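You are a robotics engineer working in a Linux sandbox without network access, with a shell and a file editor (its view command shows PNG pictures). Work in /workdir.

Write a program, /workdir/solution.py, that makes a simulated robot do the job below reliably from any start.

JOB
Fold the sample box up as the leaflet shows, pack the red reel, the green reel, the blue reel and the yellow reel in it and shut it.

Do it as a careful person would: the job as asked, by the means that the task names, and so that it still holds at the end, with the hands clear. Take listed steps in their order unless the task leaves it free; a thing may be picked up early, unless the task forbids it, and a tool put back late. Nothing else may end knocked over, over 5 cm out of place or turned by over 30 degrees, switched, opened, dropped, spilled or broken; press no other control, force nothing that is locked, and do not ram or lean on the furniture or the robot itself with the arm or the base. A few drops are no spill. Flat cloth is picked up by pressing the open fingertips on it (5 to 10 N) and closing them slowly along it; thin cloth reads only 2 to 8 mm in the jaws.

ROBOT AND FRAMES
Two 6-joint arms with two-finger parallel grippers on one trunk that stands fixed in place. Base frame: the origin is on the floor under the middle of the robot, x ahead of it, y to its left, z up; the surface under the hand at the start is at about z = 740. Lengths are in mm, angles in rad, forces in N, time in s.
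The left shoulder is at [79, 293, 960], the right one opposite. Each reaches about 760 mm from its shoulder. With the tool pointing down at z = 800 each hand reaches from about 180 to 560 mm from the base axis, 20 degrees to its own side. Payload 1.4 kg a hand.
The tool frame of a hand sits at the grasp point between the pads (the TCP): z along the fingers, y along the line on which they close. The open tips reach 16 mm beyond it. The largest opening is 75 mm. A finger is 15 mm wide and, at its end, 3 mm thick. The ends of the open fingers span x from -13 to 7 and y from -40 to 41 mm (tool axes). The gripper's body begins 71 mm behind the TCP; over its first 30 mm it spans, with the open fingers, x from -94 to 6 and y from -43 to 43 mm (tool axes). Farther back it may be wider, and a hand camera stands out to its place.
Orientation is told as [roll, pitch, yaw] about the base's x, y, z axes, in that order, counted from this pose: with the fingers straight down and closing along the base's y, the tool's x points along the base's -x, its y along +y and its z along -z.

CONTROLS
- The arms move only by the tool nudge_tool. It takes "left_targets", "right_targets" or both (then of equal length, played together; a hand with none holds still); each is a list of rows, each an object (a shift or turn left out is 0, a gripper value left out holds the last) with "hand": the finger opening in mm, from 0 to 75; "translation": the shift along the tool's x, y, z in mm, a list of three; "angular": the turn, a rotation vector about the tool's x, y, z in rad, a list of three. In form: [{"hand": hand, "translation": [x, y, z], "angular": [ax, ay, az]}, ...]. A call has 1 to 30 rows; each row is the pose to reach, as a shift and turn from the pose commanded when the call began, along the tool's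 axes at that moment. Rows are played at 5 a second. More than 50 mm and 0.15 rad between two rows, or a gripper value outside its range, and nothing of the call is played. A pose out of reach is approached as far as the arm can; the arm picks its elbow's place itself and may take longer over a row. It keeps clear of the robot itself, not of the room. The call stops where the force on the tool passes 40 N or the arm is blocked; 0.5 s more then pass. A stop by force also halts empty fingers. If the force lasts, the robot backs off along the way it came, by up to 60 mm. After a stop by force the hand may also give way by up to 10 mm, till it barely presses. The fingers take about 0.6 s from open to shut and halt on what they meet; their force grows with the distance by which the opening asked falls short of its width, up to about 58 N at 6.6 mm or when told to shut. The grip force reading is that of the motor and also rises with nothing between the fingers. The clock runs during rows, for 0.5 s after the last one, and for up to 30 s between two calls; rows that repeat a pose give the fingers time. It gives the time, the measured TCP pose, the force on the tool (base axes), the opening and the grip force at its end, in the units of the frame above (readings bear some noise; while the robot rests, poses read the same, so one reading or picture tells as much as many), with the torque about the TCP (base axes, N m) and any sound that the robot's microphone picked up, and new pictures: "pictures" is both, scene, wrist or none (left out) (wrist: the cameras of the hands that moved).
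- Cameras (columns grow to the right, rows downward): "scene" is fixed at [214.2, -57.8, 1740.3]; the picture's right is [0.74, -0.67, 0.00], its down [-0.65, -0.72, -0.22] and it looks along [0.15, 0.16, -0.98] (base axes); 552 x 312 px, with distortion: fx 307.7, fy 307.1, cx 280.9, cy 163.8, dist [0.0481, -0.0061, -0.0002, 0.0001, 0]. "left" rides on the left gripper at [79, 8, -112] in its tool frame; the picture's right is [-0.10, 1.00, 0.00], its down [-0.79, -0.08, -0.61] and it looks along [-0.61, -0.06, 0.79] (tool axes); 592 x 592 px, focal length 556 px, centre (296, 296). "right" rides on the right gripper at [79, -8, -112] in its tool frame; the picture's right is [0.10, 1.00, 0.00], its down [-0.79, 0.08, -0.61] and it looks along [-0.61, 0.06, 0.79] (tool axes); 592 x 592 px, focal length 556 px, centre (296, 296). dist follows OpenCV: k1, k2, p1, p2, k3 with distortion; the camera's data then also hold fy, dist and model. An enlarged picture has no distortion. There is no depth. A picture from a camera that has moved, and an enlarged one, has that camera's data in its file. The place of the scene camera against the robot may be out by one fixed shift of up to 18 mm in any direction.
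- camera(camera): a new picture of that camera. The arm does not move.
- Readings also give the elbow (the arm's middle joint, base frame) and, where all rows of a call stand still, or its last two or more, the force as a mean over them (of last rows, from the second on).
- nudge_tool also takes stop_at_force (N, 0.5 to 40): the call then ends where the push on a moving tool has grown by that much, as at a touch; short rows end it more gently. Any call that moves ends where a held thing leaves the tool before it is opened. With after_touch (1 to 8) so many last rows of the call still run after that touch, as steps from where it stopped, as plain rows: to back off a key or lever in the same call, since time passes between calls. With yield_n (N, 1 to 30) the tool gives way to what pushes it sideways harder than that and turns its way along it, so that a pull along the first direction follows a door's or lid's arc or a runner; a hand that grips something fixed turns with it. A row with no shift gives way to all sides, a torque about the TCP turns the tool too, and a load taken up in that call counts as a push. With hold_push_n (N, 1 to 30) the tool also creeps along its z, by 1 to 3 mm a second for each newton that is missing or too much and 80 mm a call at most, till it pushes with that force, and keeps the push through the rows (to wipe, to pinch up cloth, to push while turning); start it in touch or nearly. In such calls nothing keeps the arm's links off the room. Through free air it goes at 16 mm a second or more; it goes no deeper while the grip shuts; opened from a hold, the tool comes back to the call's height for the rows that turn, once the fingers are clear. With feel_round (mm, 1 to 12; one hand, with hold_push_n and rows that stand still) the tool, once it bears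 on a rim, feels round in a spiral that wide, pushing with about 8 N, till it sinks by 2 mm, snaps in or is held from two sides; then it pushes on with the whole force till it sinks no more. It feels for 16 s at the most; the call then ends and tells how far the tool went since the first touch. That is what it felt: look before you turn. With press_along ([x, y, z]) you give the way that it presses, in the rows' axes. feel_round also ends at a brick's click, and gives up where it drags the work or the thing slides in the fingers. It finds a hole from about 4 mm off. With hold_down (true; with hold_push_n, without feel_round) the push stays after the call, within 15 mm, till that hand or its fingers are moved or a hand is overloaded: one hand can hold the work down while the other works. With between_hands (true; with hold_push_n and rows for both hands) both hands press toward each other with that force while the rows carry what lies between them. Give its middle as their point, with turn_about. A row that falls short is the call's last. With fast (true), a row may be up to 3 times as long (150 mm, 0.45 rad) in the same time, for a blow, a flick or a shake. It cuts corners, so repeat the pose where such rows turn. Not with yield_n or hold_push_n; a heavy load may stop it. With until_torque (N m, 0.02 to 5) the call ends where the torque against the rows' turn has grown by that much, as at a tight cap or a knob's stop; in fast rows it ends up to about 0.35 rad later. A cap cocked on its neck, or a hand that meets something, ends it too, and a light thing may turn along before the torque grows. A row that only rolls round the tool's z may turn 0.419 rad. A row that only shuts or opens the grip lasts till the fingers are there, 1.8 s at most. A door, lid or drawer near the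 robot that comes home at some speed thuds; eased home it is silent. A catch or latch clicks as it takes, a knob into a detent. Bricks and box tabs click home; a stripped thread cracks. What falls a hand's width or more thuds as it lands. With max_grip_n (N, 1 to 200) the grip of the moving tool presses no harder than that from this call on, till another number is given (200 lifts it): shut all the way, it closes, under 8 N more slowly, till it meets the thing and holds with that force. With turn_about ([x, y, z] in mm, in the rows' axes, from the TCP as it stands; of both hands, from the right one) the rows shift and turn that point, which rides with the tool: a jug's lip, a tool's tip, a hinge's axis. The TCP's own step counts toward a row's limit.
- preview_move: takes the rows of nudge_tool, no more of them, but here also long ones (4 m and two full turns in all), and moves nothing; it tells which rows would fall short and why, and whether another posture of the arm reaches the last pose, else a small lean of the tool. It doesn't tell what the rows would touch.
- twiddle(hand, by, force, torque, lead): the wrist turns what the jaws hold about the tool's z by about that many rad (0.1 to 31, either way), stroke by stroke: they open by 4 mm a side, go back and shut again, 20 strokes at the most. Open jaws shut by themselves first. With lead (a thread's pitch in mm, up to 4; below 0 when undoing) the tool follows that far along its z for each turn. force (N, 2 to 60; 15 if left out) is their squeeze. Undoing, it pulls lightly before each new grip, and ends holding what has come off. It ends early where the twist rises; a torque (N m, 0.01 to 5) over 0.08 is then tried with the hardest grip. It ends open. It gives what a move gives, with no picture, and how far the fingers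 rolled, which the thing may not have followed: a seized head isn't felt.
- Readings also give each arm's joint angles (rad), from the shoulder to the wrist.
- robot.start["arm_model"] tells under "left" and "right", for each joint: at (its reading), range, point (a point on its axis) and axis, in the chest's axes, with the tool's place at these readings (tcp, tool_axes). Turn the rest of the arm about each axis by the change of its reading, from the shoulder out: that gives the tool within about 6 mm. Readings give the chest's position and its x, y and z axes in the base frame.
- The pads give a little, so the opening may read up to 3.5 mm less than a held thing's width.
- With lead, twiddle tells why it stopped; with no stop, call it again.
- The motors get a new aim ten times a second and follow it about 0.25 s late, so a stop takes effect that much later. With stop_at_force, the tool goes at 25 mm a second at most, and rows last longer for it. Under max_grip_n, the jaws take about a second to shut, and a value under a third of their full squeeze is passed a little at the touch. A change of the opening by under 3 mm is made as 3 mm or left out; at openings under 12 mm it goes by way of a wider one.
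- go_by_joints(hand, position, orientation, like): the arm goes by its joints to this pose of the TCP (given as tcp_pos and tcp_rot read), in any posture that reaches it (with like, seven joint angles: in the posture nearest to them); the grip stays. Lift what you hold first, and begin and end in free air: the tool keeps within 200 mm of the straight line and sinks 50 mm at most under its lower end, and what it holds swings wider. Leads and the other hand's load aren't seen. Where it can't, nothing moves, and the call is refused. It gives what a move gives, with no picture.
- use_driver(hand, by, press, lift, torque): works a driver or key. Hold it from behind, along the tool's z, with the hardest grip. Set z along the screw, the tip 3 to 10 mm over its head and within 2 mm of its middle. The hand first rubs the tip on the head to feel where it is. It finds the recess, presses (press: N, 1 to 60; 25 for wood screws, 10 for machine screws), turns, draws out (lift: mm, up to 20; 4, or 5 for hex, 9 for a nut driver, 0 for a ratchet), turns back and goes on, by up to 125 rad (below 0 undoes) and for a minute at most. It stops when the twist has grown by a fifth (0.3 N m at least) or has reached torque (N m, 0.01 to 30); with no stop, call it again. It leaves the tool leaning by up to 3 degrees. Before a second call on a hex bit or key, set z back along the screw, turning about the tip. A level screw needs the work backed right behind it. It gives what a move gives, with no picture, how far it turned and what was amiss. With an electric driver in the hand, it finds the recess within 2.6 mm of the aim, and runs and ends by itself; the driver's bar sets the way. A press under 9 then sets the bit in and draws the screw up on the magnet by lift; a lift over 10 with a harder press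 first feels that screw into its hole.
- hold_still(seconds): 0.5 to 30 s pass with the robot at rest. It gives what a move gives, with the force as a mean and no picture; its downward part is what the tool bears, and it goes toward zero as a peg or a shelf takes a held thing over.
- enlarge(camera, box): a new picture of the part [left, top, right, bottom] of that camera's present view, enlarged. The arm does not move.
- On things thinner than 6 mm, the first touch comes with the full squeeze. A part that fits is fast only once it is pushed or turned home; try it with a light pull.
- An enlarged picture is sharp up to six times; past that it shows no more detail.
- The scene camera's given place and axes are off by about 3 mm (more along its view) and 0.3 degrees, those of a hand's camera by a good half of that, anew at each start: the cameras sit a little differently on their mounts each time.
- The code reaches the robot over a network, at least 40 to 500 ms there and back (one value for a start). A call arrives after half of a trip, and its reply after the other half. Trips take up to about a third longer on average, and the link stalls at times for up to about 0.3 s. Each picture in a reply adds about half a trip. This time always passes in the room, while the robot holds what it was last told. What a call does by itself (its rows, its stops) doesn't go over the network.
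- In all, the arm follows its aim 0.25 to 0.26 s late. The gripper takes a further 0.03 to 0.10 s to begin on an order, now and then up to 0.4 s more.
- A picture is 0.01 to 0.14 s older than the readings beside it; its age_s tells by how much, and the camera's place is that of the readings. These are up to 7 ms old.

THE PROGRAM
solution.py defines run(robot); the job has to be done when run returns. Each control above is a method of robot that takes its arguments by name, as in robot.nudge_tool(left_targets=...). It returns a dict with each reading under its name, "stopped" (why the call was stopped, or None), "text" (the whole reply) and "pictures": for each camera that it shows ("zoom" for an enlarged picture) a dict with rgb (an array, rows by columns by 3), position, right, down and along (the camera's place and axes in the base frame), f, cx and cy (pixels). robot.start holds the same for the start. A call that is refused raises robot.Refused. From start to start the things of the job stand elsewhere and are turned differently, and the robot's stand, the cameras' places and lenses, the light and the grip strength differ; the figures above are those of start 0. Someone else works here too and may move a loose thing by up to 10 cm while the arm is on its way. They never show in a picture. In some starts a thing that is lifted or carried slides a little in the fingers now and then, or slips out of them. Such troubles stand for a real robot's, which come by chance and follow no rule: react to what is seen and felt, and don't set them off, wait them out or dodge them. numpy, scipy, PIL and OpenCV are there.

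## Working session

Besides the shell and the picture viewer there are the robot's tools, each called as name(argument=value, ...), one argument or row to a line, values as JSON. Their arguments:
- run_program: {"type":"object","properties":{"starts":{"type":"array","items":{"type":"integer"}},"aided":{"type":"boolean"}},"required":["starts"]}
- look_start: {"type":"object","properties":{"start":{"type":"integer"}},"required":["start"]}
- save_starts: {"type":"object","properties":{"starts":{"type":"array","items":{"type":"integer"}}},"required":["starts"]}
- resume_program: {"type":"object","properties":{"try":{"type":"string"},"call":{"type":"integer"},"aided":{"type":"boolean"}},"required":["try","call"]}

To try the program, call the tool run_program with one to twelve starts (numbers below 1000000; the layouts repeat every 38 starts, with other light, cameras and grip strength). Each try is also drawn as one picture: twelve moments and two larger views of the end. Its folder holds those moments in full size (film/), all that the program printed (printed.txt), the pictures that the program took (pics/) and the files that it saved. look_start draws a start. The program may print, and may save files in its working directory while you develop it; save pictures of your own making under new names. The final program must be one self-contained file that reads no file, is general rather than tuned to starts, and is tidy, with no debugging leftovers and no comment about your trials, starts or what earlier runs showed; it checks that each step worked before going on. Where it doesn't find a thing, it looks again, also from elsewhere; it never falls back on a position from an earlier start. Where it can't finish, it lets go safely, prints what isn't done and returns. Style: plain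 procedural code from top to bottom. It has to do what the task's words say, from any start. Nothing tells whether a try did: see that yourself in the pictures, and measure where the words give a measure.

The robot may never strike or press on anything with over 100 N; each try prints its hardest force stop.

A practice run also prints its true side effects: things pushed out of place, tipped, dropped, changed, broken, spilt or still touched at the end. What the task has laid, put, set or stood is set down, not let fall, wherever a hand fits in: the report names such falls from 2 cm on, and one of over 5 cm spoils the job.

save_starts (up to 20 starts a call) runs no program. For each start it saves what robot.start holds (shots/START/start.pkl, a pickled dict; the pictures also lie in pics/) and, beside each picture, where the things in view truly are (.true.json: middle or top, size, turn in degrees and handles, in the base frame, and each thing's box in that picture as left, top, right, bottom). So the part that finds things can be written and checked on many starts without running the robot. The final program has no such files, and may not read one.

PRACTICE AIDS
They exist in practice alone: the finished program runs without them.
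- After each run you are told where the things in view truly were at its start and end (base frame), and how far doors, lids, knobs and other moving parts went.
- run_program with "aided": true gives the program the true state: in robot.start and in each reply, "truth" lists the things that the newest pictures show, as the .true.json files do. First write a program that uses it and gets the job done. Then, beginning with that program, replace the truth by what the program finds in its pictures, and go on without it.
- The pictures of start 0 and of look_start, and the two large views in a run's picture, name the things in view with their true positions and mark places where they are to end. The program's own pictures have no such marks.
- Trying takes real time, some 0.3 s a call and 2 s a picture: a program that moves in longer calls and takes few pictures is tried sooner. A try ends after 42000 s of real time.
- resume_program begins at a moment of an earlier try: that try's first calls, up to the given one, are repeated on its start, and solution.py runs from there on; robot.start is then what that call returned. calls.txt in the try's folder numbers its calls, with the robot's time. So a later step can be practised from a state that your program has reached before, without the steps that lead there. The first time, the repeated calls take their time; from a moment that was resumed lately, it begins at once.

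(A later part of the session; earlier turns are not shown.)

```bash
cd /workdir; ls; ls src; wc -l src/*.py; cat b.sh gap.sh
```

```text
b.sh
ck
dev
gap.sh
go.sh
mk.sh
mont.py
pics
rect.py
runs
shots
solution.py
src
start0
summ.py
a_arm.py
b_eye.py
c_steps.py
c_z_front.py
c_zy_reels.py
c_zz_lid.py
e1.py
e2.py
e3.py
e4.py
e5.py
e6.py
e7.py
y_aid.py
  297 src/a_arm.py
  341 src/b_eye.py
  211 src/c_steps.py
  104 src/c_z_front.py
  101 src/c_zy_reels.py
   85 src/c_zz_lid.py
   10 src/e1.py
   15 src/e2.py
   12 src/e3.py
   20 src/e4.py
    9 src/e5.py
    8 src/e6.py
    4 src/e7.py
  127 src/y_aid.py
 1344 total
#!/bin/bash
# usage: b.sh experiment [mock start]
cd /workdir; cat src/a_arm.py src/b_eye.py src/c_*.py src/y_aid.py src/$1.py > solution.py
MOCK=1 python3 dev/mock.py ${2:-18} 2>&1 | grep -v -e "^ *[~^]" -e "^  File" -e Traceback | tail -${3:-8}
#!/bin/bash
# least arm gaps, commanded and actual, and other flags
cd /workdir; for n in "" 1; do NOPUSH=$n GAP=${3:-25} ./b.sh $1 ${2:-7} 400 > /tmp/gap.txt; echo "nopush=$n: $(grep ARMS /tmp/gap.txt | awk '{printf "%s:%s ",$2,$3}')"; [ -z "$n" ] && grep -v ARMS /tmp/gap.txt | tail -${4:-8}; done
```

View /workdir/pics/leaf.png

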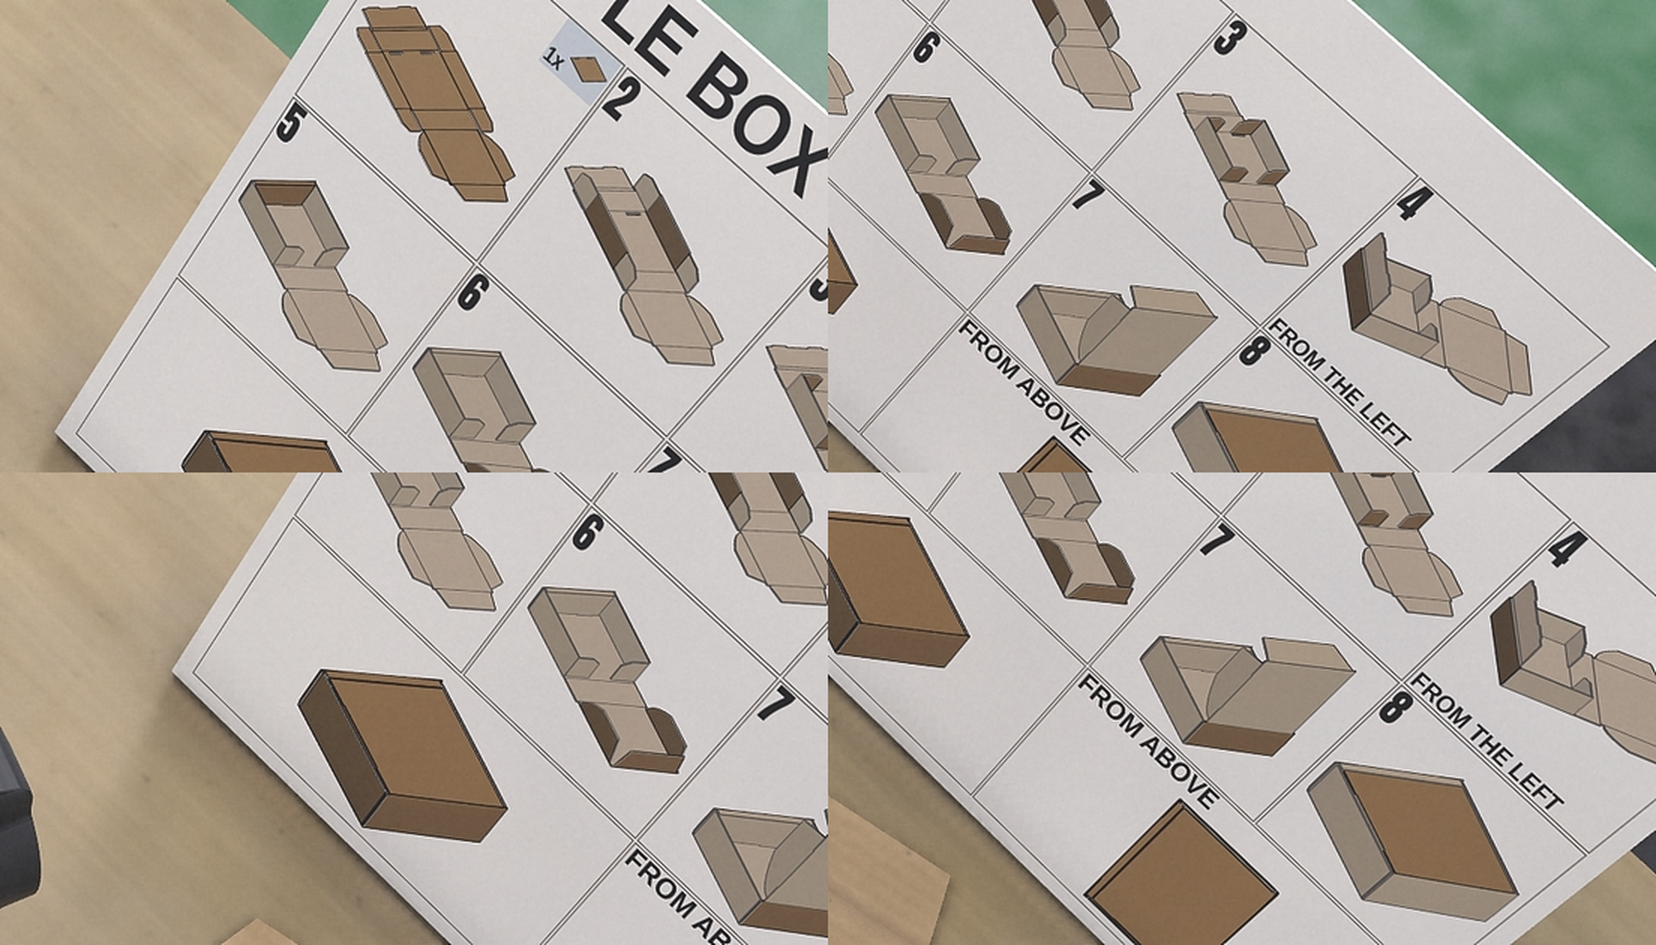

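```bash
cd /workdir; cat src/a_arm.py
```

```text
"""Folds a roll-front mailer from its flat blank, packs four reels in it and shuts it.

Lengths are in mm.  The box frame has its origin on the table under the middle of the box's
floor, u towards the lid, v to the left and z up.
"""
from types import SimpleNamespace

import cv2
import numpy as np
from scipy.optimize import least_squares, minimize
from scipy.spatial.transform import Rotation

TABLE = 740.0
HANDS = ('left', 'right')
SIDE = {'left': 1, 'right': -1}
HAND_ON = {1: 'left', -1: 'right'}
X, Y, UP = np.eye(3)

now = SimpleNamespace(robot=None, reply=None, box=None, folds={}, arms={}, views=[], sounds='')


class Trouble(Exception):
    """A step did not go as planned."""


# ---------------------------------------------------------------- kinematics

JOINTS = [0, 1, 3, 4, 5, 6]                                  # the joints that move
STIFFNESS = np.array([80, 80, 80, 10, 10, 10.0])             # N m / rad
FRICTION = np.array([4, 13, 11, 10, 8, 8.0]) / 1000          # rad by which a joint trails its aim
PLAY = np.array([2.4, 0, 0, 0, 0, 0]) / 1000                 # backlash behind the encoders, rad
FLEX = 0.1                                                   # give behind the encoders, as a share of the motor's
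# An arm's errors: joint zeros, shift and turn of its foot, shift and turn of its camera.
ERROR_SPREAD = np.array([.01, .03, .03, .06, .03, .03, 8, 4, 3, .012, .02, .025, 1.3, 1.3, 1.3, .003, .003, .003])


def turn(axis, angle):
    x, y, z = axis
    cross = np.array([[0, -z, y], [z, 0, -x], [-y, x, 0]])
    return np.eye(3) + np.sin(angle) * cross + (1 - np.cos(angle)) * cross @ cross


def matrix(rotvec):
    return Rotation.from_rotvec(rotvec).as_matrix()


def vector(rotation):
    return Rotation.from_matrix(rotation).as_rotvec()


DOWN = np.diag([-1.0, 1.0, -1.0])


def facing(heading, lean=0.0):
    """Tool axes with the camera looking along the heading and the fingers leaning that way."""
    return turn(UP, heading) @ turn(Y, -lean) @ DOWN


def forward(arm, q):
    """Nominal tool position, tool axes and Jacobian at the joint angles q."""
    R, shift, points, axes = np.eye(3), np.zeros(3), [], []
    for point, axis, angle in zip(arm.points, arm.axes, q - arm.zero):
        points.append(R @ point + shift)
        axes.append(R @ axis)
        step = turn(axis, angle)
        shift, R = shift + R @ (point - step @ point), R @ step
    p, axes = R @ arm.tcp + shift, np.array(axes)
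    return p, R @ arm.tool, np.vstack([np.cross(axes, p - np.array(points)).T, axes.T])


def inverse(arm, p, R, q):
    """Joint angles near q that put the tool at a true pose, and how far they miss it."""
    foot, tilt = arm.points[0], matrix(arm.error[9:12])
    p, R = foot + tilt.T @ (p - foot - arm.error[6:9]), tilt.T @ R
    weight = np.array([1, 1, 1, 200, 200, 200.0])
    for _ in range(60):
        at, axes, J = forward(arm, q)
        miss = np.r_[p - at, vector(R @ axes.T)] * weight
        if np.abs(miss).max() < .05:
            break
        J = J * weight[:, None]
        step = np.linalg.solve(J.T @ J + 25 * np.eye(6), J.T @ miss)
        q = q + step * min(1, .4 / np.abs(step).max())
    return q, np.abs(miss).max()


def true_pose(arm, q, error=None):
    """Tool pose at the true joint angles q, with the foot where it really stands."""
    error = arm.error if error is None else error
    p, R, _ = forward(arm, q)
    foot, tilt = arm.points[0], matrix(error[9:12])
    return foot + error[6:9] + tilt @ (p - foot), tilt @ R


def joints_read(hand):
    return np.array(now.reply[hand + '_joint angles'])[JOINTS]


def joints_unflexed(hand):
    """The joint readings, less the give that the encoders do not see."""
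    arm, q = now.arms[hand], joints_read(hand)
    return q - FLEX * (arm.aim - q) - PLAY * arm.trail / FRICTION


def tool_pose(hand):
    arm = now.arms[hand]
    return true_pose(arm, joints_unflexed(hand) + arm.error[:6])


def opening(hand):
    return now.reply[hand + '_opening']


# ---------------------------------------------------------------- motion

def call(control, **arguments):
    try:
        reply = getattr(now.robot, control)(**arguments)
    except now.robot.Refused as refusal:
        raise Trouble(f'{control} was refused: {refusal}')
    if 'left_tcp_pos' in reply:
        now.reply = reply
    now.sounds += ' '.join(line for line in reply['text'].split('\n') if line.startswith('heard'))
    return reply


def way(at, axes, tip=(0, 0, 0), push=(0, 0, 0), jaw=None, rows=None, twist=(0, 0, 0)):
    """A waypoint: the tool point `tip` is to be at `at`, and to give the force `push` and the torque `twist` (N mm)."""
    return dict(at=np.array(at, float), axes=axes, tip=np.array(tip, float), push=np.array(push, float), jaw=jaw, rows=rows,
                twist=np.array(twist, float))


def anchor(hand):
    """Makes the arm's present pose its commanded one, so that the next rows start from a known pose."""
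    arm = now.arms[hand]
    position, orientation = now.reply[hand + '_tcp_pos'], now.reply[hand + '_tcp_rot']
    arm.aim, arm.trail = joints_read(hand), np.zeros(6)
    call('go_by_joints', hand=hand, position=list(position), orientation=list(orientation))
    arm.sent = np.array(position), Rotation.from_euler('xyz', orientation).as_matrix() @ DOWN
    arm.q = arm.aim + arm.error[:6]
    arm.goal = way(*true_pose(arm, arm.q))


def set_up(robot):
    now.robot, now.reply = robot, robot.start
    chest = np.array(robot.start['chest position'])
    for hand in HANDS:
        model = robot.start['arm_model'][hand]
        axes = np.array(model['axis'])[JOINTS]
        now.arms[hand] = SimpleNamespace(
            zero=np.array(model['at'])[JOINTS], limits=np.array(model['range'])[JOINTS],
            points=np.array(model['point'])[JOINTS] + chest, axes=axes / np.linalg.norm(axes, axis=1)[:, None],
            tcp=np.array(model['tcp']) + chest, tool=Rotation.from_matrix(np.array(model['tool_axes']).T).as_matrix(),
            error=np.zeros(18))
        anchor(hand)


def between(start, end, step, angle, least=1):
    """Poses from just after `start` up to `end`, at most a step and an angle apart."""
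    swing = vector(start[1].T @ end[1])
    n = int(max(least, np.ceil(np.linalg.norm(end[0] - start[0]) / step), np.ceil(np.linalg.norm(swing) / angle)))
    return [(start[0] + (end[0] - start[0]) * i / n, start[1] @ matrix(swing * i / n)) for i in range(1, n + 1)]


def filled_in(hand, ways, step):
    """One waypoint for each row of the path through `ways`."""
    last, rows = now.arms[hand].goal, []
    for w in ways:
        if w['jaw'] is None:
            w = dict(w, jaw=last['jaw'])
        jaw = opening(hand) if last['jaw'] is None else last['jaw']
        start = last['at'] + last['axes'] @ (w['tip'] - last['tip']), last['axes']
        poses = between(start, (w['at'], w['axes']), step, .11, w['rows'] or max(1, np.linalg.norm(w['push'] - last['push']) // 6))
        for i, (at, axes) in enumerate(poses, 1):
            share = i / len(poses)
            push, twist = (last[key] + (w[key] - last[key]) * share for key in ('push', 'twist'))
            rows.append(way(at, axes, w['tip'], push, None if w['jaw'] is None else jaw + (w['jaw'] - jaw) * share, twist=twist))
        last = w
    return rows


def aims(hand, rows):
    """For each row the joints' aim, led by their friction and by the give that its push needs."""
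    arm = now.arms[hand]
    q, trail, out = arm.q, arm.trail, []
    for row in rows:
        reached, miss = inverse(arm, row['at'] - row['axes'] @ row['tip'], row['axes'], q)
        q, trail = reached, np.clip(trail + 3 * (reached - q), -FRICTION, FRICTION)
        _, R, J = forward(arm, q)
        torque = J.T @ np.r_[row['push'], np.cross(R @ row['tip'], row['push']) + row['twist']] / 1000
        aim = q - arm.error[:6] + (1 + FLEX) * (trail + torque / STIFFNESS) + PLAY * trail / FRICTION
        room = np.minimum(aim - arm.limits[:, 0], arm.limits[:, 1] - aim).min()
        out.append(SimpleNamespace(q=q, trail=trail, aim=aim, goal=row, room=room if miss < 1 else -1, pose=forward(arm, aim)[:2]))
    return out


def move(step=30, settle=1, options=None, **paths):
    """Moves the named hands through their waypoints together."""
    rows = {hand: filled_in(hand, ways if isinstance(ways, list) else [ways], step) for hand, ways in paths.items()}
    count = max(map(len, rows.values())) + settle
    plans = {hand: aims(hand, r + r[-1:] * (count - len(r))) for hand, r in rows.items()}
    for hand, plan in plans.items():
        if min(row.room for row in plan) < 0:
            raise Trouble(f'the {hand} hand cannot reach {min(plan, key=lambda row: row.room).goal["at"].round()}')
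    fine = {hand: [] for hand in plans}
    for i in range(count):
        last = {hand: fine[hand][-1][0] if i else now.arms[hand].sent for hand in plans}
        parts = max(len(between(last[hand], plan[i].pose, 48, .145)) for hand, plan in plans.items())
        for hand, plan in plans.items():
            fine[hand] += [(pose, plan[i]) for pose in between(last[hand], plan[i].pose, 48, .145, parts)]
    for first in range(0, len(next(iter(fine.values()))), 30):
        play({hand: path[first:first + 30] for hand, path in fine.items()}, options or {})


def play(paths, options):
    targets = {}
    for hand, path in paths.items():
        start, axes = now.arms[hand].sent
        targets[hand + '_targets'] = [
            dict(translation=(axes.T @ (p - start)).tolist(), angular=vector(axes.T @ R).tolist(),
                 **({} if row.goal['jaw'] is None else {'hand': float(np.clip(row.goal['jaw'], 0, 75))}))
            for (p, R), row in path]
    reply = call('nudge_tool', **targets, **options)
    for hand, path in paths.items():
        arm = now.arms[hand]
        arm.sent, row = path[-1]
        arm.q, arm.trail, arm.aim, arm.goal = row.q, row.trail, row.aim, row.goal
    if reply['stopped'] or 'out of reach' in reply['text']:
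        raise Trouble(f"a move was cut short: {reply['stopped'] or 'out of reach'}")


def lag(hand):
    """How far the tool's point is from its waypoint."""
    w = now.arms[hand].goal
    p, R = tool_pose(hand)
    return w['at'] - p - R @ w['tip']


def needed_push(hand, most, gain=.7):
    """The push that takes up most of the hand's lag."""
    arm = now.arms[hand]
    _, R, J = forward(arm, arm.q)
    J = J[:3] + np.cross(J[3:].T, R @ arm.goal['tip']).T
    push = arm.goal['push'] + gain * np.linalg.solve(J * (1 + FLEX) / STIFFNESS @ J.T / 1000, lag(hand))
    return push * min(1, most / np.linalg.norm(push))


def travel(hand, goal, height=885):
    """Waypoints up, across in joint space and down to the goal."""
    arm = now.arms[hand]
    ends = []
    for w in arm.goal, goal:
        p = w['at'] - w['axes'] @ w['tip']
        ends.append((np.array([p[0], p[1], max(p[2], height)]), w['axes']))
    lowest, highest = (arm.limits + [.04, -.04]).T + arm.error[:6]
    start, end = inverse(arm, *ends[0], arm.q)[0], posture(hand, *ends[1])
    ways = []
    for q in np.linspace(start, end, int(np.abs(end - start).max() / .15) + 2):
        p, R = true_pose(arm, q)
        q = inverse(arm, np.maximum(p, [-np.inf, -np.inf, height]), R, q)[0]
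        ways.append(way(*true_pose(arm, np.clip(q, lowest, highest))))
    ways[-1]['jaw'] = goal['jaw']
    return ways + [goal]


def posture(hand, p, R):
    """The elbow-up joint angles for a pose, with the wrist rolled the short way."""
    arm = now.arms[hand]
    reach = p - arm.points[0]
    azimuth = np.arctan2(reach[1], reach[0])
    heading = np.arctan2(-R[0, 1], R[1, 1])
    roll = (heading - azimuth + np.pi) % (2 * np.pi) - np.pi
    sense = np.sign(arm.axes[0][2])
    return inverse(arm, p, R, np.array([sense * azimuth, .6, 1.7, 1, 1.57, -sense * roll]))[0]


def in_reach(hand, w, margin=.04):
    arm, p = now.arms[hand], w['at'] - w['axes'] @ w['tip']
    q, miss = inverse(arm, p, w['axes'], posture(hand, p, w['axes']))
    q = q - arm.error[:6]
    return miss < 1 and np.minimum(q - arm.limits[:, 0], arm.limits[:, 1] - q).min() > margin


def park(*hands):
    for hand in hands:
        move(**{hand: travel(hand, way([250, SIDE[hand] * 300, 930], facing(0), jaw=75))})


def in_box(u, v, z):
    """A point of the box frame in the base frame."""
    return turn(UP, now.box[2]) @ [u, v, z] + [now.box[0], now.box[1], TABLE]


def with_box(axes):
    """Axes or a direction of the box frame in the base frame."""
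    return turn(UP, now.box[2]) @ axes
```

```bash
cd /workdir; cat src/b_eye.py
```

```text
# ---------------------------------------------------------------- the blank

CARD = 2.8


def both_sides(cuts):
    return cuts + [[(u, -v) for u, v in reversed(cut)] for cut in cuts]


# Panel: its parent, a point and the axis of its crease, and its cut edges (card on the left hand).
PANELS = {
    'base': (None, (0, 0), (1, 0), both_sides([[(-67, 26.3), (-67, 62.7), (-62.1, 62.7), (-62.1, 26.3), (-67, 26.3)]])),
    'front': ('base', (-71.6, 0), (0, 1), both_sides([[(-76, 81.8), (-119, 81.8)]])),
    'top': ('front', (-119.7, 0), (0, 1), both_sides([[(-120, 78.2), (-126, 78.2)]])),
    'inner': ('top', (-126.4, 0), (0, 1), both_sides([[(-127, 78.2), (-170.7, 75.3), (-170.7, 61), (-173.9, 59.5),
                                                       (-173.9, 28.5), (-170.7, 27), (-170.7, 0)]])),
    'back': ('base', (71.5, 0), (0, -1), both_sides([[(119, 80.8), (72, 80.8)]])),
    'lid': ('back', (119.6, 0), (0, -1), both_sides([[(250.7, 76.8), (244, 76.8)]])),
    'tuck': ('lid', (250.7, 0), (0, -1), both_sides([[(290.2, 0), (290.2, 60.3), (251, 71.5)]])),
    'left side': ('base', (0, 81.5), (1, 0), [[(67.7, 128.1), (-67.7, 128.1)]]),
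    'left front ear': ('left side', (-68.2, 0), (0, 1), [[(-68.5, 126.4), (-107, 126.4), (-127, 116.2), (-127, 83.9), (-68.5, 83.9)]]),
    'left back ear': ('left side', (68.2, 0), (0, -1), [[(68.5, 84.1), (122.6, 84.1), (122.6, 117), (103.5, 126.4), (68.5, 126.4)]]),
    'left wing': ('lid', (0, 76.9), (1, 0), [[(243.5, 77.5), (229, 115.8), (168.5, 115.8), (155, 108.5), (139.5, 98),
                                              (131, 90), (126.5, 83), (125, 77.5)]]),
}
PANELS.update({
    name.replace('left', 'right'): (parent.replace('left', 'right'), (at[0], -at[1]), (-axis[0], axis[1]), both_sides(cuts)[1:])
    for name, (parent, at, axis, cuts) in PANELS.items() if 'left' in name})


def panel_pose(name, folds):
    """Turn and shift that take a panel's middle plane from the flat blank to its folded place."""
    parent, at, axis, _ = PANELS[name]
    if parent is None:
        return np.eye(3), UP * CARD / 2
    R, shift = panel_pose(parent, folds)
    hinge, fold = np.array([*at, 0]), turn([*axis, 0], np.radians(folds.get(name, 0)))
    return R @ fold, shift + R @ (hinge - fold @ hinge)


def flat_edges(names, step=3):
    """Points along the upper cut edges of flat panels, and the edges' outward normals."""
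    points, along = [], []
    for cut in (cut for name in names for cut in PANELS[name][3]):
        for a, b in zip(cut, cut[1:]):
            a, b = np.array([*a, CARD]), np.array([*b, CARD])
            length = np.linalg.norm(b - a)
            n = max(1, int(length / step))
            points += [a + (b - a) * (i + .5) / n for i in range(n)]
            along += [(b - a) / length] * n
    return np.array(points), np.cross(along, UP)


def placed(points, box):
    return points @ turn(UP, box[2]).T + [box[0], box[1], TABLE]


# ---------------------------------------------------------------- pictures

def shoot(hand):
    """A hand camera's picture, with what is needed to tell where it was taken from."""
    view = dict(call('camera', camera=hand)['pictures'][hand], hand=hand, q=joints_unflexed(hand), jaw=opening(hand))
    p, R, _ = forward(now.arms[hand], joints_read(hand))
    axes = Rotation.from_matrix(np.column_stack([view['right'], view['down'], view['along']])).as_matrix()
    view['mount'] = R.T @ (view['position'] - p), R.T @ axes
    return view


def camera_pose(view, error=None):
    arm = now.arms[view['hand']]
    error = arm.error if error is None else error
    p, R = true_pose(arm, view['q'] + error[:6], error)
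    return p + R @ (view['mount'][0] + error[12:15]), R @ matrix(error[15:18]) @ view['mount'][1]


def project(view, pose, points):
    d = (points - pose[0]) @ pose[1]
    return view['f'] * d[..., :2] / np.maximum(d[..., 2:], 1) + [view['cx'] - .5, view['cy'] - .5]


def past_fingers(view):
    """The mask of what a hand camera sees past its own gripper."""
    mask, gap = np.ones(np.shape(view['rgb'])[:2], np.uint8), view['jaw'] / 2
    parts = [[(x, s * y, z) for xs, ys, z in (((7, -8), (gap, gap + 3), 16), ((7, -80), (gap, gap + 27), -60)) for x in xs for y in ys]
             for s in (1, -1)] + [[(x, y, z) for x in (7, -94) for y in (-65, 65) for z in (-62, -100)]]
    for part in parts:
        cv2.fillConvexPoly(mask, cv2.convexHull(project(view, view['mount'], np.array(part)).round().astype(np.int32)), 0)
    return cv2.erode(mask, np.ones((9, 9)))


def edge_maps(view, blur):
    """Slopes of brightness and of hue, where the picture shows card or table top, and that mask."""
    rgb = np.asarray(view['rgb']).astype(np.float32)
    bright = np.log(cv2.GaussianBlur(rgb, (0, 0), blur) + 8)[..., 1]
    hue = np.log(cv2.GaussianBlur(rgb, (0, 0), max(blur, 1.5)) + 8) @ np.float32([1, -1.45, .45])
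    r, g, b = cv2.split(cv2.GaussianBlur(rgb, (0, 0), 1))
    warm = ((r > 1.15 * b) & (g > 25) & (r > .98 * g)).astype(np.uint8)
    warm = cv2.morphologyEx(warm, cv2.MORPH_CLOSE, cv2.getStructuringElement(cv2.MORPH_ELLIPSE, (19, 19)))
    warm = cv2.erode(warm * past_fingers(view), np.ones((7, 7)), borderValue=0).astype(np.float32)
    slopes = [cv2.Sobel(image, cv2.CV_32F, dx, 1 - dx) * gain / 8 * warm
              for image, gain in ((bright, blur / .03), (hue, max(blur, 1.5) / .012)) for dx in (1, 0)]
    return np.stack(slopes, -1), warm


def pixel_edges(view, pose, points, normals):
    """Edge points in the picture, and their outward normals there."""
    pixels = project(view, pose, points)
    along = project(view, pose, points + np.cross(UP, normals)) - pixels
    across = np.stack([along[:, 1], -along[:, 0]], -1) / (np.linalg.norm(along, axis=1, keepdims=True) + 1e-9)
    return pixels, across * np.sign(((project(view, pose, points + normals) - pixels) * across).sum(1))[:, None]


def edge_score(slopes, across):
    bright = -(slopes[..., 0] * across[..., 0] + slopes[..., 1] * across[..., 1])
    hue = -(slopes[..., 2] * across[..., 0] + slopes[..., 3] * across[..., 1])
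    return bright / (1 + np.abs(bright) / 2) + .6 * hue / (1 + np.abs(hue))


def sample(image, pixels):
    return cv2.remap(image, pixels[..., 0].astype(np.float32), pixels[..., 1].astype(np.float32), cv2.INTER_LINEAR)


def nudged(pose, change):
    return pose[0] + change[:3], pose[1] @ matrix(change[3:])


def coarse_match(view, pose, points, normals, span):
    """The camera pose, turned so that the blank's outline falls best on the picture's edges."""
    slopes, _ = edge_maps(view, 2.5)
    height, width = slopes.shape[:2]
    dx, dy = (grid.reshape(-1, 1) for grid in np.meshgrid(*[np.arange(-span, span + 1, 3)] * 2))
    best = -np.inf, pose
    for roll in np.radians(np.arange(-6, 6.1, 1.5)):
        rolled = nudged(pose, np.array([0, 0, 0, 0, 0, roll]))
        pixels, across = pixel_edges(view, rolled, points[::2], normals[::2])
        x, y = ((pixels - [view['cx'], view['cy']]) / view['f']).T.clip(-1, 1)
        columns = (pixels[:, 0] + dx * (1 + x * x) + dy * x * y + .5).clip(0, width - 1).astype(int)
        rows = (pixels[:, 1] + dy * (1 + y * y) + dx * x * y + .5).clip(0, height - 1).astype(int)
        scores = edge_score(slopes[rows, columns], across).sum(1)
        k = scores.argmax()
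        if scores[k] > best[0]:
            best = scores[k], nudged(rolled, np.array([0, 0, 0, dy[k, 0], -dx[k, 0], 0]) / view['f'])
    return best[1]


def match_outline(view, names, span=70):
    """Pairs the flat panels' edge points with edges in the picture; None if too few of them agree."""
    outline, normals = flat_edges(names)
    points, normals = placed(outline, now.box), normals @ turn(UP, now.box[2]).T
    start = coarse_match(view, camera_pose(view), points, normals, span)
    change, spread = np.zeros(6), np.array([10, 10, 10, .05, .05, .05])
    maps = {blur: edge_maps(view, blur) for blur in (1, 2)}
    for reach in 14, 10, 7, 5, 3, 2.5:
        slopes, warm = maps[2 if reach > 6 else 1]
        pixels, across = pixel_edges(view, nudged(start, change), points, normals)
        offsets = np.arange(-reach, reach + .01, .5)
        scores = edge_score(sample(slopes, pixels[:, None] + offsets[:, None] * across[:, None]), across[:, None])
        k = (scores * (1 - .3 * (offsets / reach) ** 2)).argmax(1)
        strength, seen = scores.max(1).clip(0, 1), sample(warm, pixels[:, None])[:, 0] > .9
        use = seen & (strength > .35) & (k > 0) & (k < len(offsets) - 1)
        if use.sum() < 30:
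            return None
        match = SimpleNamespace(view=view, points=outline[use], across=across[use], weight=strength[use],
                                pixels=(pixels + offsets[k, None] * across)[use])
        change = least_squares(lambda c: np.r_[misfit(match, nudged(start, c), now.box), c / spread], change,
                               loss='soft_l1' if reach > 6 else 'cauchy', f_scale=reach / 4, x_scale=spread).x
    agree = (np.abs(misfit(match, nudged(start, change), now.box) / match.weight) < 1.5).sum()
    note('match', view['hand'], agree, seen.sum())
    return match if agree > 50 and agree > .6 * seen.sum() else None


def misfit(match, pose, box):
    pixels = project(match.view, pose, placed(match.points, box))
    return ((pixels - match.pixels) * match.across).sum(1) * match.weight


def fit_errors(matches, box):
    """Fits both arms' errors and the blank's place to all the pictures of the blank."""
    spread = np.r_[ERROR_SPREAD, ERROR_SPREAD, BOX_SPREAD]

    def residuals(x):
        errors = {'left': x[:18], 'right': x[18:36]}
        return np.concatenate([misfit(m, camera_pose(m.view, errors[m.view['hand']]), box + x[36:]) for m in matches] + [x / spread * 3])

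    def loss(z):
        soft = np.arange(len(z)) < len(z) - len(spread)
        root = np.where(soft, np.sqrt(1 + z), 1)
        return np.array([np.where(soft, 2 * (root - 1), z), 1 / root, np.where(soft, -.5 / root ** 3, 0)])

    start = np.r_[now.arms['left'].error, now.arms['right'].error, now.box - box]
    x = least_squares(residuals, start, loss=loss, f_scale=1.5, x_scale=spread, ftol=1e-4).x
    now.box = box + x[36:]
    for hand, error in zip(HANDS, (x[:18], x[18:36])):
        arm = now.arms[hand]
        arm.q, arm.error = arm.q + error[:6] - arm.error[:6], error
        arm.goal = way(*true_pose(arm, arm.q), jaw=arm.goal['jaw'])
    return [float(np.median(np.abs(misfit(m, camera_pose(m.view), now.box) / m.weight))) for m in matches]


BOX_SPREAD = np.array([15, 15, .05])
# Where a left hand's camera studies the blank from: u, v, z, heading, lean and sideways roll.
STUDY = [(-10, 30, 120, 0, 0, 0), (0, 130, 110, -1.5, 0, 0), (120, 110, 80, -1.5, .2, 0), (60, -20, 70, 0, .2, -.55),
         (10, 90, 70, -.3, .1, .45), (20, -30, 110, .7, .1, 0), (30, 120, 100, -2.2, .1, 0)]


def calibrate():
    """Looks at the flat blank from several sides with each hand and fits the arms' errors to that."""
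    matches, box = [], now.box
    for hand in HANDS:
        s = SIDE[hand]
        for u, v, z, heading, lean, roll in STUDY:
            axes = with_box(turn(X, s * roll) @ facing(s * heading, lean))
            move(settle=2, **{hand: travel(hand, way(in_box(u, s * v, z), axes, jaw=75), 800)})
            match = match_outline(shoot(hand), PANELS)
            if match:
                matches.append(match)
                fits = fit_errors(matches, box)
        park(hand)
    note('fits', np.round(fits, 2), now.box, *[(a.error * np.where(ERROR_SPREAD < 1, 1000, 1)).round(0).astype(int).tolist() for a in now.arms.values()])
    return matches


def lies_flat(name, folds):
    return name is None or abs(folds.get(name, 0)) < 3 and lies_flat(PANELS[name][0], folds)


def panel_shape(name):
    """The convex outline of a panel in the flat blank."""
    corners = [(u, v) for u in (-71.5, 71.5) for v in (-81.5, 81.5)] if name == 'base' else sum(PANELS[name][3], [])
    return cv2.convexHull(np.float32(corners))[:, 0]


def in_sight(points, eye, folds):
    """Which points of the box frame no panel hides from the eye."""
    free = points[:, 2] > -1
    for name in PANELS:
        R, shift = panel_pose(name, folds)
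        start, ray = (points - shift) @ R, (eye - points) @ R
        share = -start[:, 2] / np.where(np.abs(ray[:, 2]) < 1e-6, 1e-6, ray[:, 2])
        hit, shape = (start + share[:, None] * ray)[:, None, :2], panel_shape(name)
        side, to = np.roll(shape, -1, 0) - shape, hit - shape
        inside = (side[:, 0] * to[..., 1] - side[:, 1] * to[..., 0] > 0).all(1)
        free &= ~(inside & (share > .02) & (share < 1) & (np.abs(start[:, 2]) > CARD / 2))
    return free


def seen_edges(view, names, folds):
    """The panels' cut edges that a view should show: points, directions and whether they lie on the table."""
    parts = []
    for name in names:
        (R, shift), flat = panel_pose(name, folds), lies_flat(name, folds)
        points, normals = flat_edges([name])
        points[:, 2] = CARD / 2 * flat
        parts.append(np.column_stack([points @ R.T + shift, np.cross(UP, normals) @ R.T, np.full(len(points), flat)]))
    edges = np.concatenate(parts)
    eye = (view['pose'][0] - in_box(0, 0, 0)) @ turn(UP, now.box[2])
    return edges[in_sight(edges[:, :3], eye, folds)]


def study(hand):
    """A hand camera's picture with its maps of edges, one coarse and one fine."""
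    view = shoot(hand)
    view['pose'], view['maps'] = camera_pose(view), []
    slopes, warm = edge_maps(view, 1)
    gx, gy = slopes[..., 0], slopes[..., 1]
    for blur in 3, 1.2:
        bands = [cv2.GaussianBlur(product, (0, 0), blur + 2) for product in (gx * gx, 2 * gx * gy, gy * gy)]
        view['maps'].append((edge_maps(view, blur)[0], np.dstack(bands + [warm])))
    return view


def likeness(view, level, edges, box):
    """For each edge point how well the picture bears it out, from -1 to 1; 0 where it cannot tell."""
    start, end = (project(view, view['pose'], placed(edges[:, :3] + edges[:, 3:6] * k, box)) for k in (0, 1))
    along = end - start
    length = np.linalg.norm(along, axis=1)
    x, y = -along[:, 1] / (length + 1e-9), along[:, 0] / (length + 1e-9)
    slopes, bands = (sample(image, start[:, None])[:, 0] for image in view['maps'][level])
    band = np.sqrt((bands[:, 0] * x * x + bands[:, 1] * x * y + bands[:, 2] * y * y).clip(0))
    score = np.where(edges[:, 6], edge_score(slopes, np.stack([x, y], -1)) / 1.6, band / (band + 1.2))
    return (score.clip(-.2, 1) - .3) * (bands[:, 3] > .9) * (length / 2).clip(0, 1)


def place_box(view, names, reach=12):
    """Fits the box's place to the edges of the named panels; tells whether they were found."""
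    edges, spread = seen_edges(view, names, now.folds), np.array([reach, reach, reach / 150])
    middle = edges[:, :2].mean(0)

    def moved(change):
        heading = now.box[2] + change[2]
        return np.r_[(in_box(*middle, 0) - turn(UP, heading) @ [*middle, 0])[:2] + change[:2], heading]

    def cost(share, level):
        return 2 * share @ share - likeness(view, level, edges, moved(share * spread)).sum()

    grid = np.stack(np.meshgrid(*[np.linspace(-1, 1, 2 * int(reach / n) + 1) for n in (2, 2, 3)]), -1).reshape(-1, 3)
    share = min(grid, key=lambda share: cost(share, 0))
    for level in 0, 1:
        simplex = share + np.r_[np.zeros((1, 3)), np.eye(3) / reach]
        share = minimize(cost, share, (level,), 'Nelder-Mead', options=dict(initial_simplex=simplex, xatol=.005, fatol=.01)).x
    scores = likeness(view, 1, edges, moved(share * spread))
    note('fit', (scores > 0).sum(), (scores != 0).sum(), moved(share * spread) * [1, 1, 57.3])
    if (scores > 0).sum() < max(25, .55 * (scores != 0).sum()):
        return False
    now.box = moved(share * spread)
    return True


def hangs_on(name, creases):
    return name is not None and (name in creases or hangs_on(PANELS[name][0], creases))


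def crease_angle(view, name):
    """The angle at which the edges beyond a crease fit the picture best, or None if they fit nowhere."""
    angles, names = np.arange(0, 126), [panel for panel in PANELS if hangs_on(panel, [name])]
    scores = [likeness(view, 1, seen_edges(view, names, {**now.folds, name: angle}), now.box).sum() for angle in angles]
    note(name, angles[np.argmax(scores)], round(max(scores), 1))
    return float(angles[np.argmax(scores)]) if max(scores) > 3 else None


def look_at(hand, point, distance, heading=0, lean=0, height=850):
    """Aims a hand's camera at a point, as steeply as the arm can."""
    ways = [way(point, facing(heading, lean), (-35, 0, distance), jaw=75) for lean in np.arange(lean, .8, .05)]
    move(settle=2, **{hand: travel(hand, next((w for w in ways if in_reach(hand, w, .07)), ways[-1]), height)})


def survey(hand, look, *creases):
    """Looks at a point (u, v) of the box from a distance, and updates its place and the angles of the named creases."""
    u, v, distance = look
    hidden = ['inner', 'left front ear', 'right front ear'] * ('inner' in now.folds)
    known = [name for name in PANELS if not hangs_on(name, [*creases, *hidden]) and not (hidden and name == 'base')]
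    for shift, farther, reach in (0, 0, 12), (-25, 30, 24), (15, 45, 36):
        look_at(hand, in_box(u + shift, v, 0), distance + farther, now.box[2])
        view = study(hand)
        if place_box(view, known, reach):
            angles = {name: crease_angle(view, name) for name in creases}
            if None not in angles.values():
                now.folds.update(angles)
                return view
    raise Trouble('the box is not as it should be')
```

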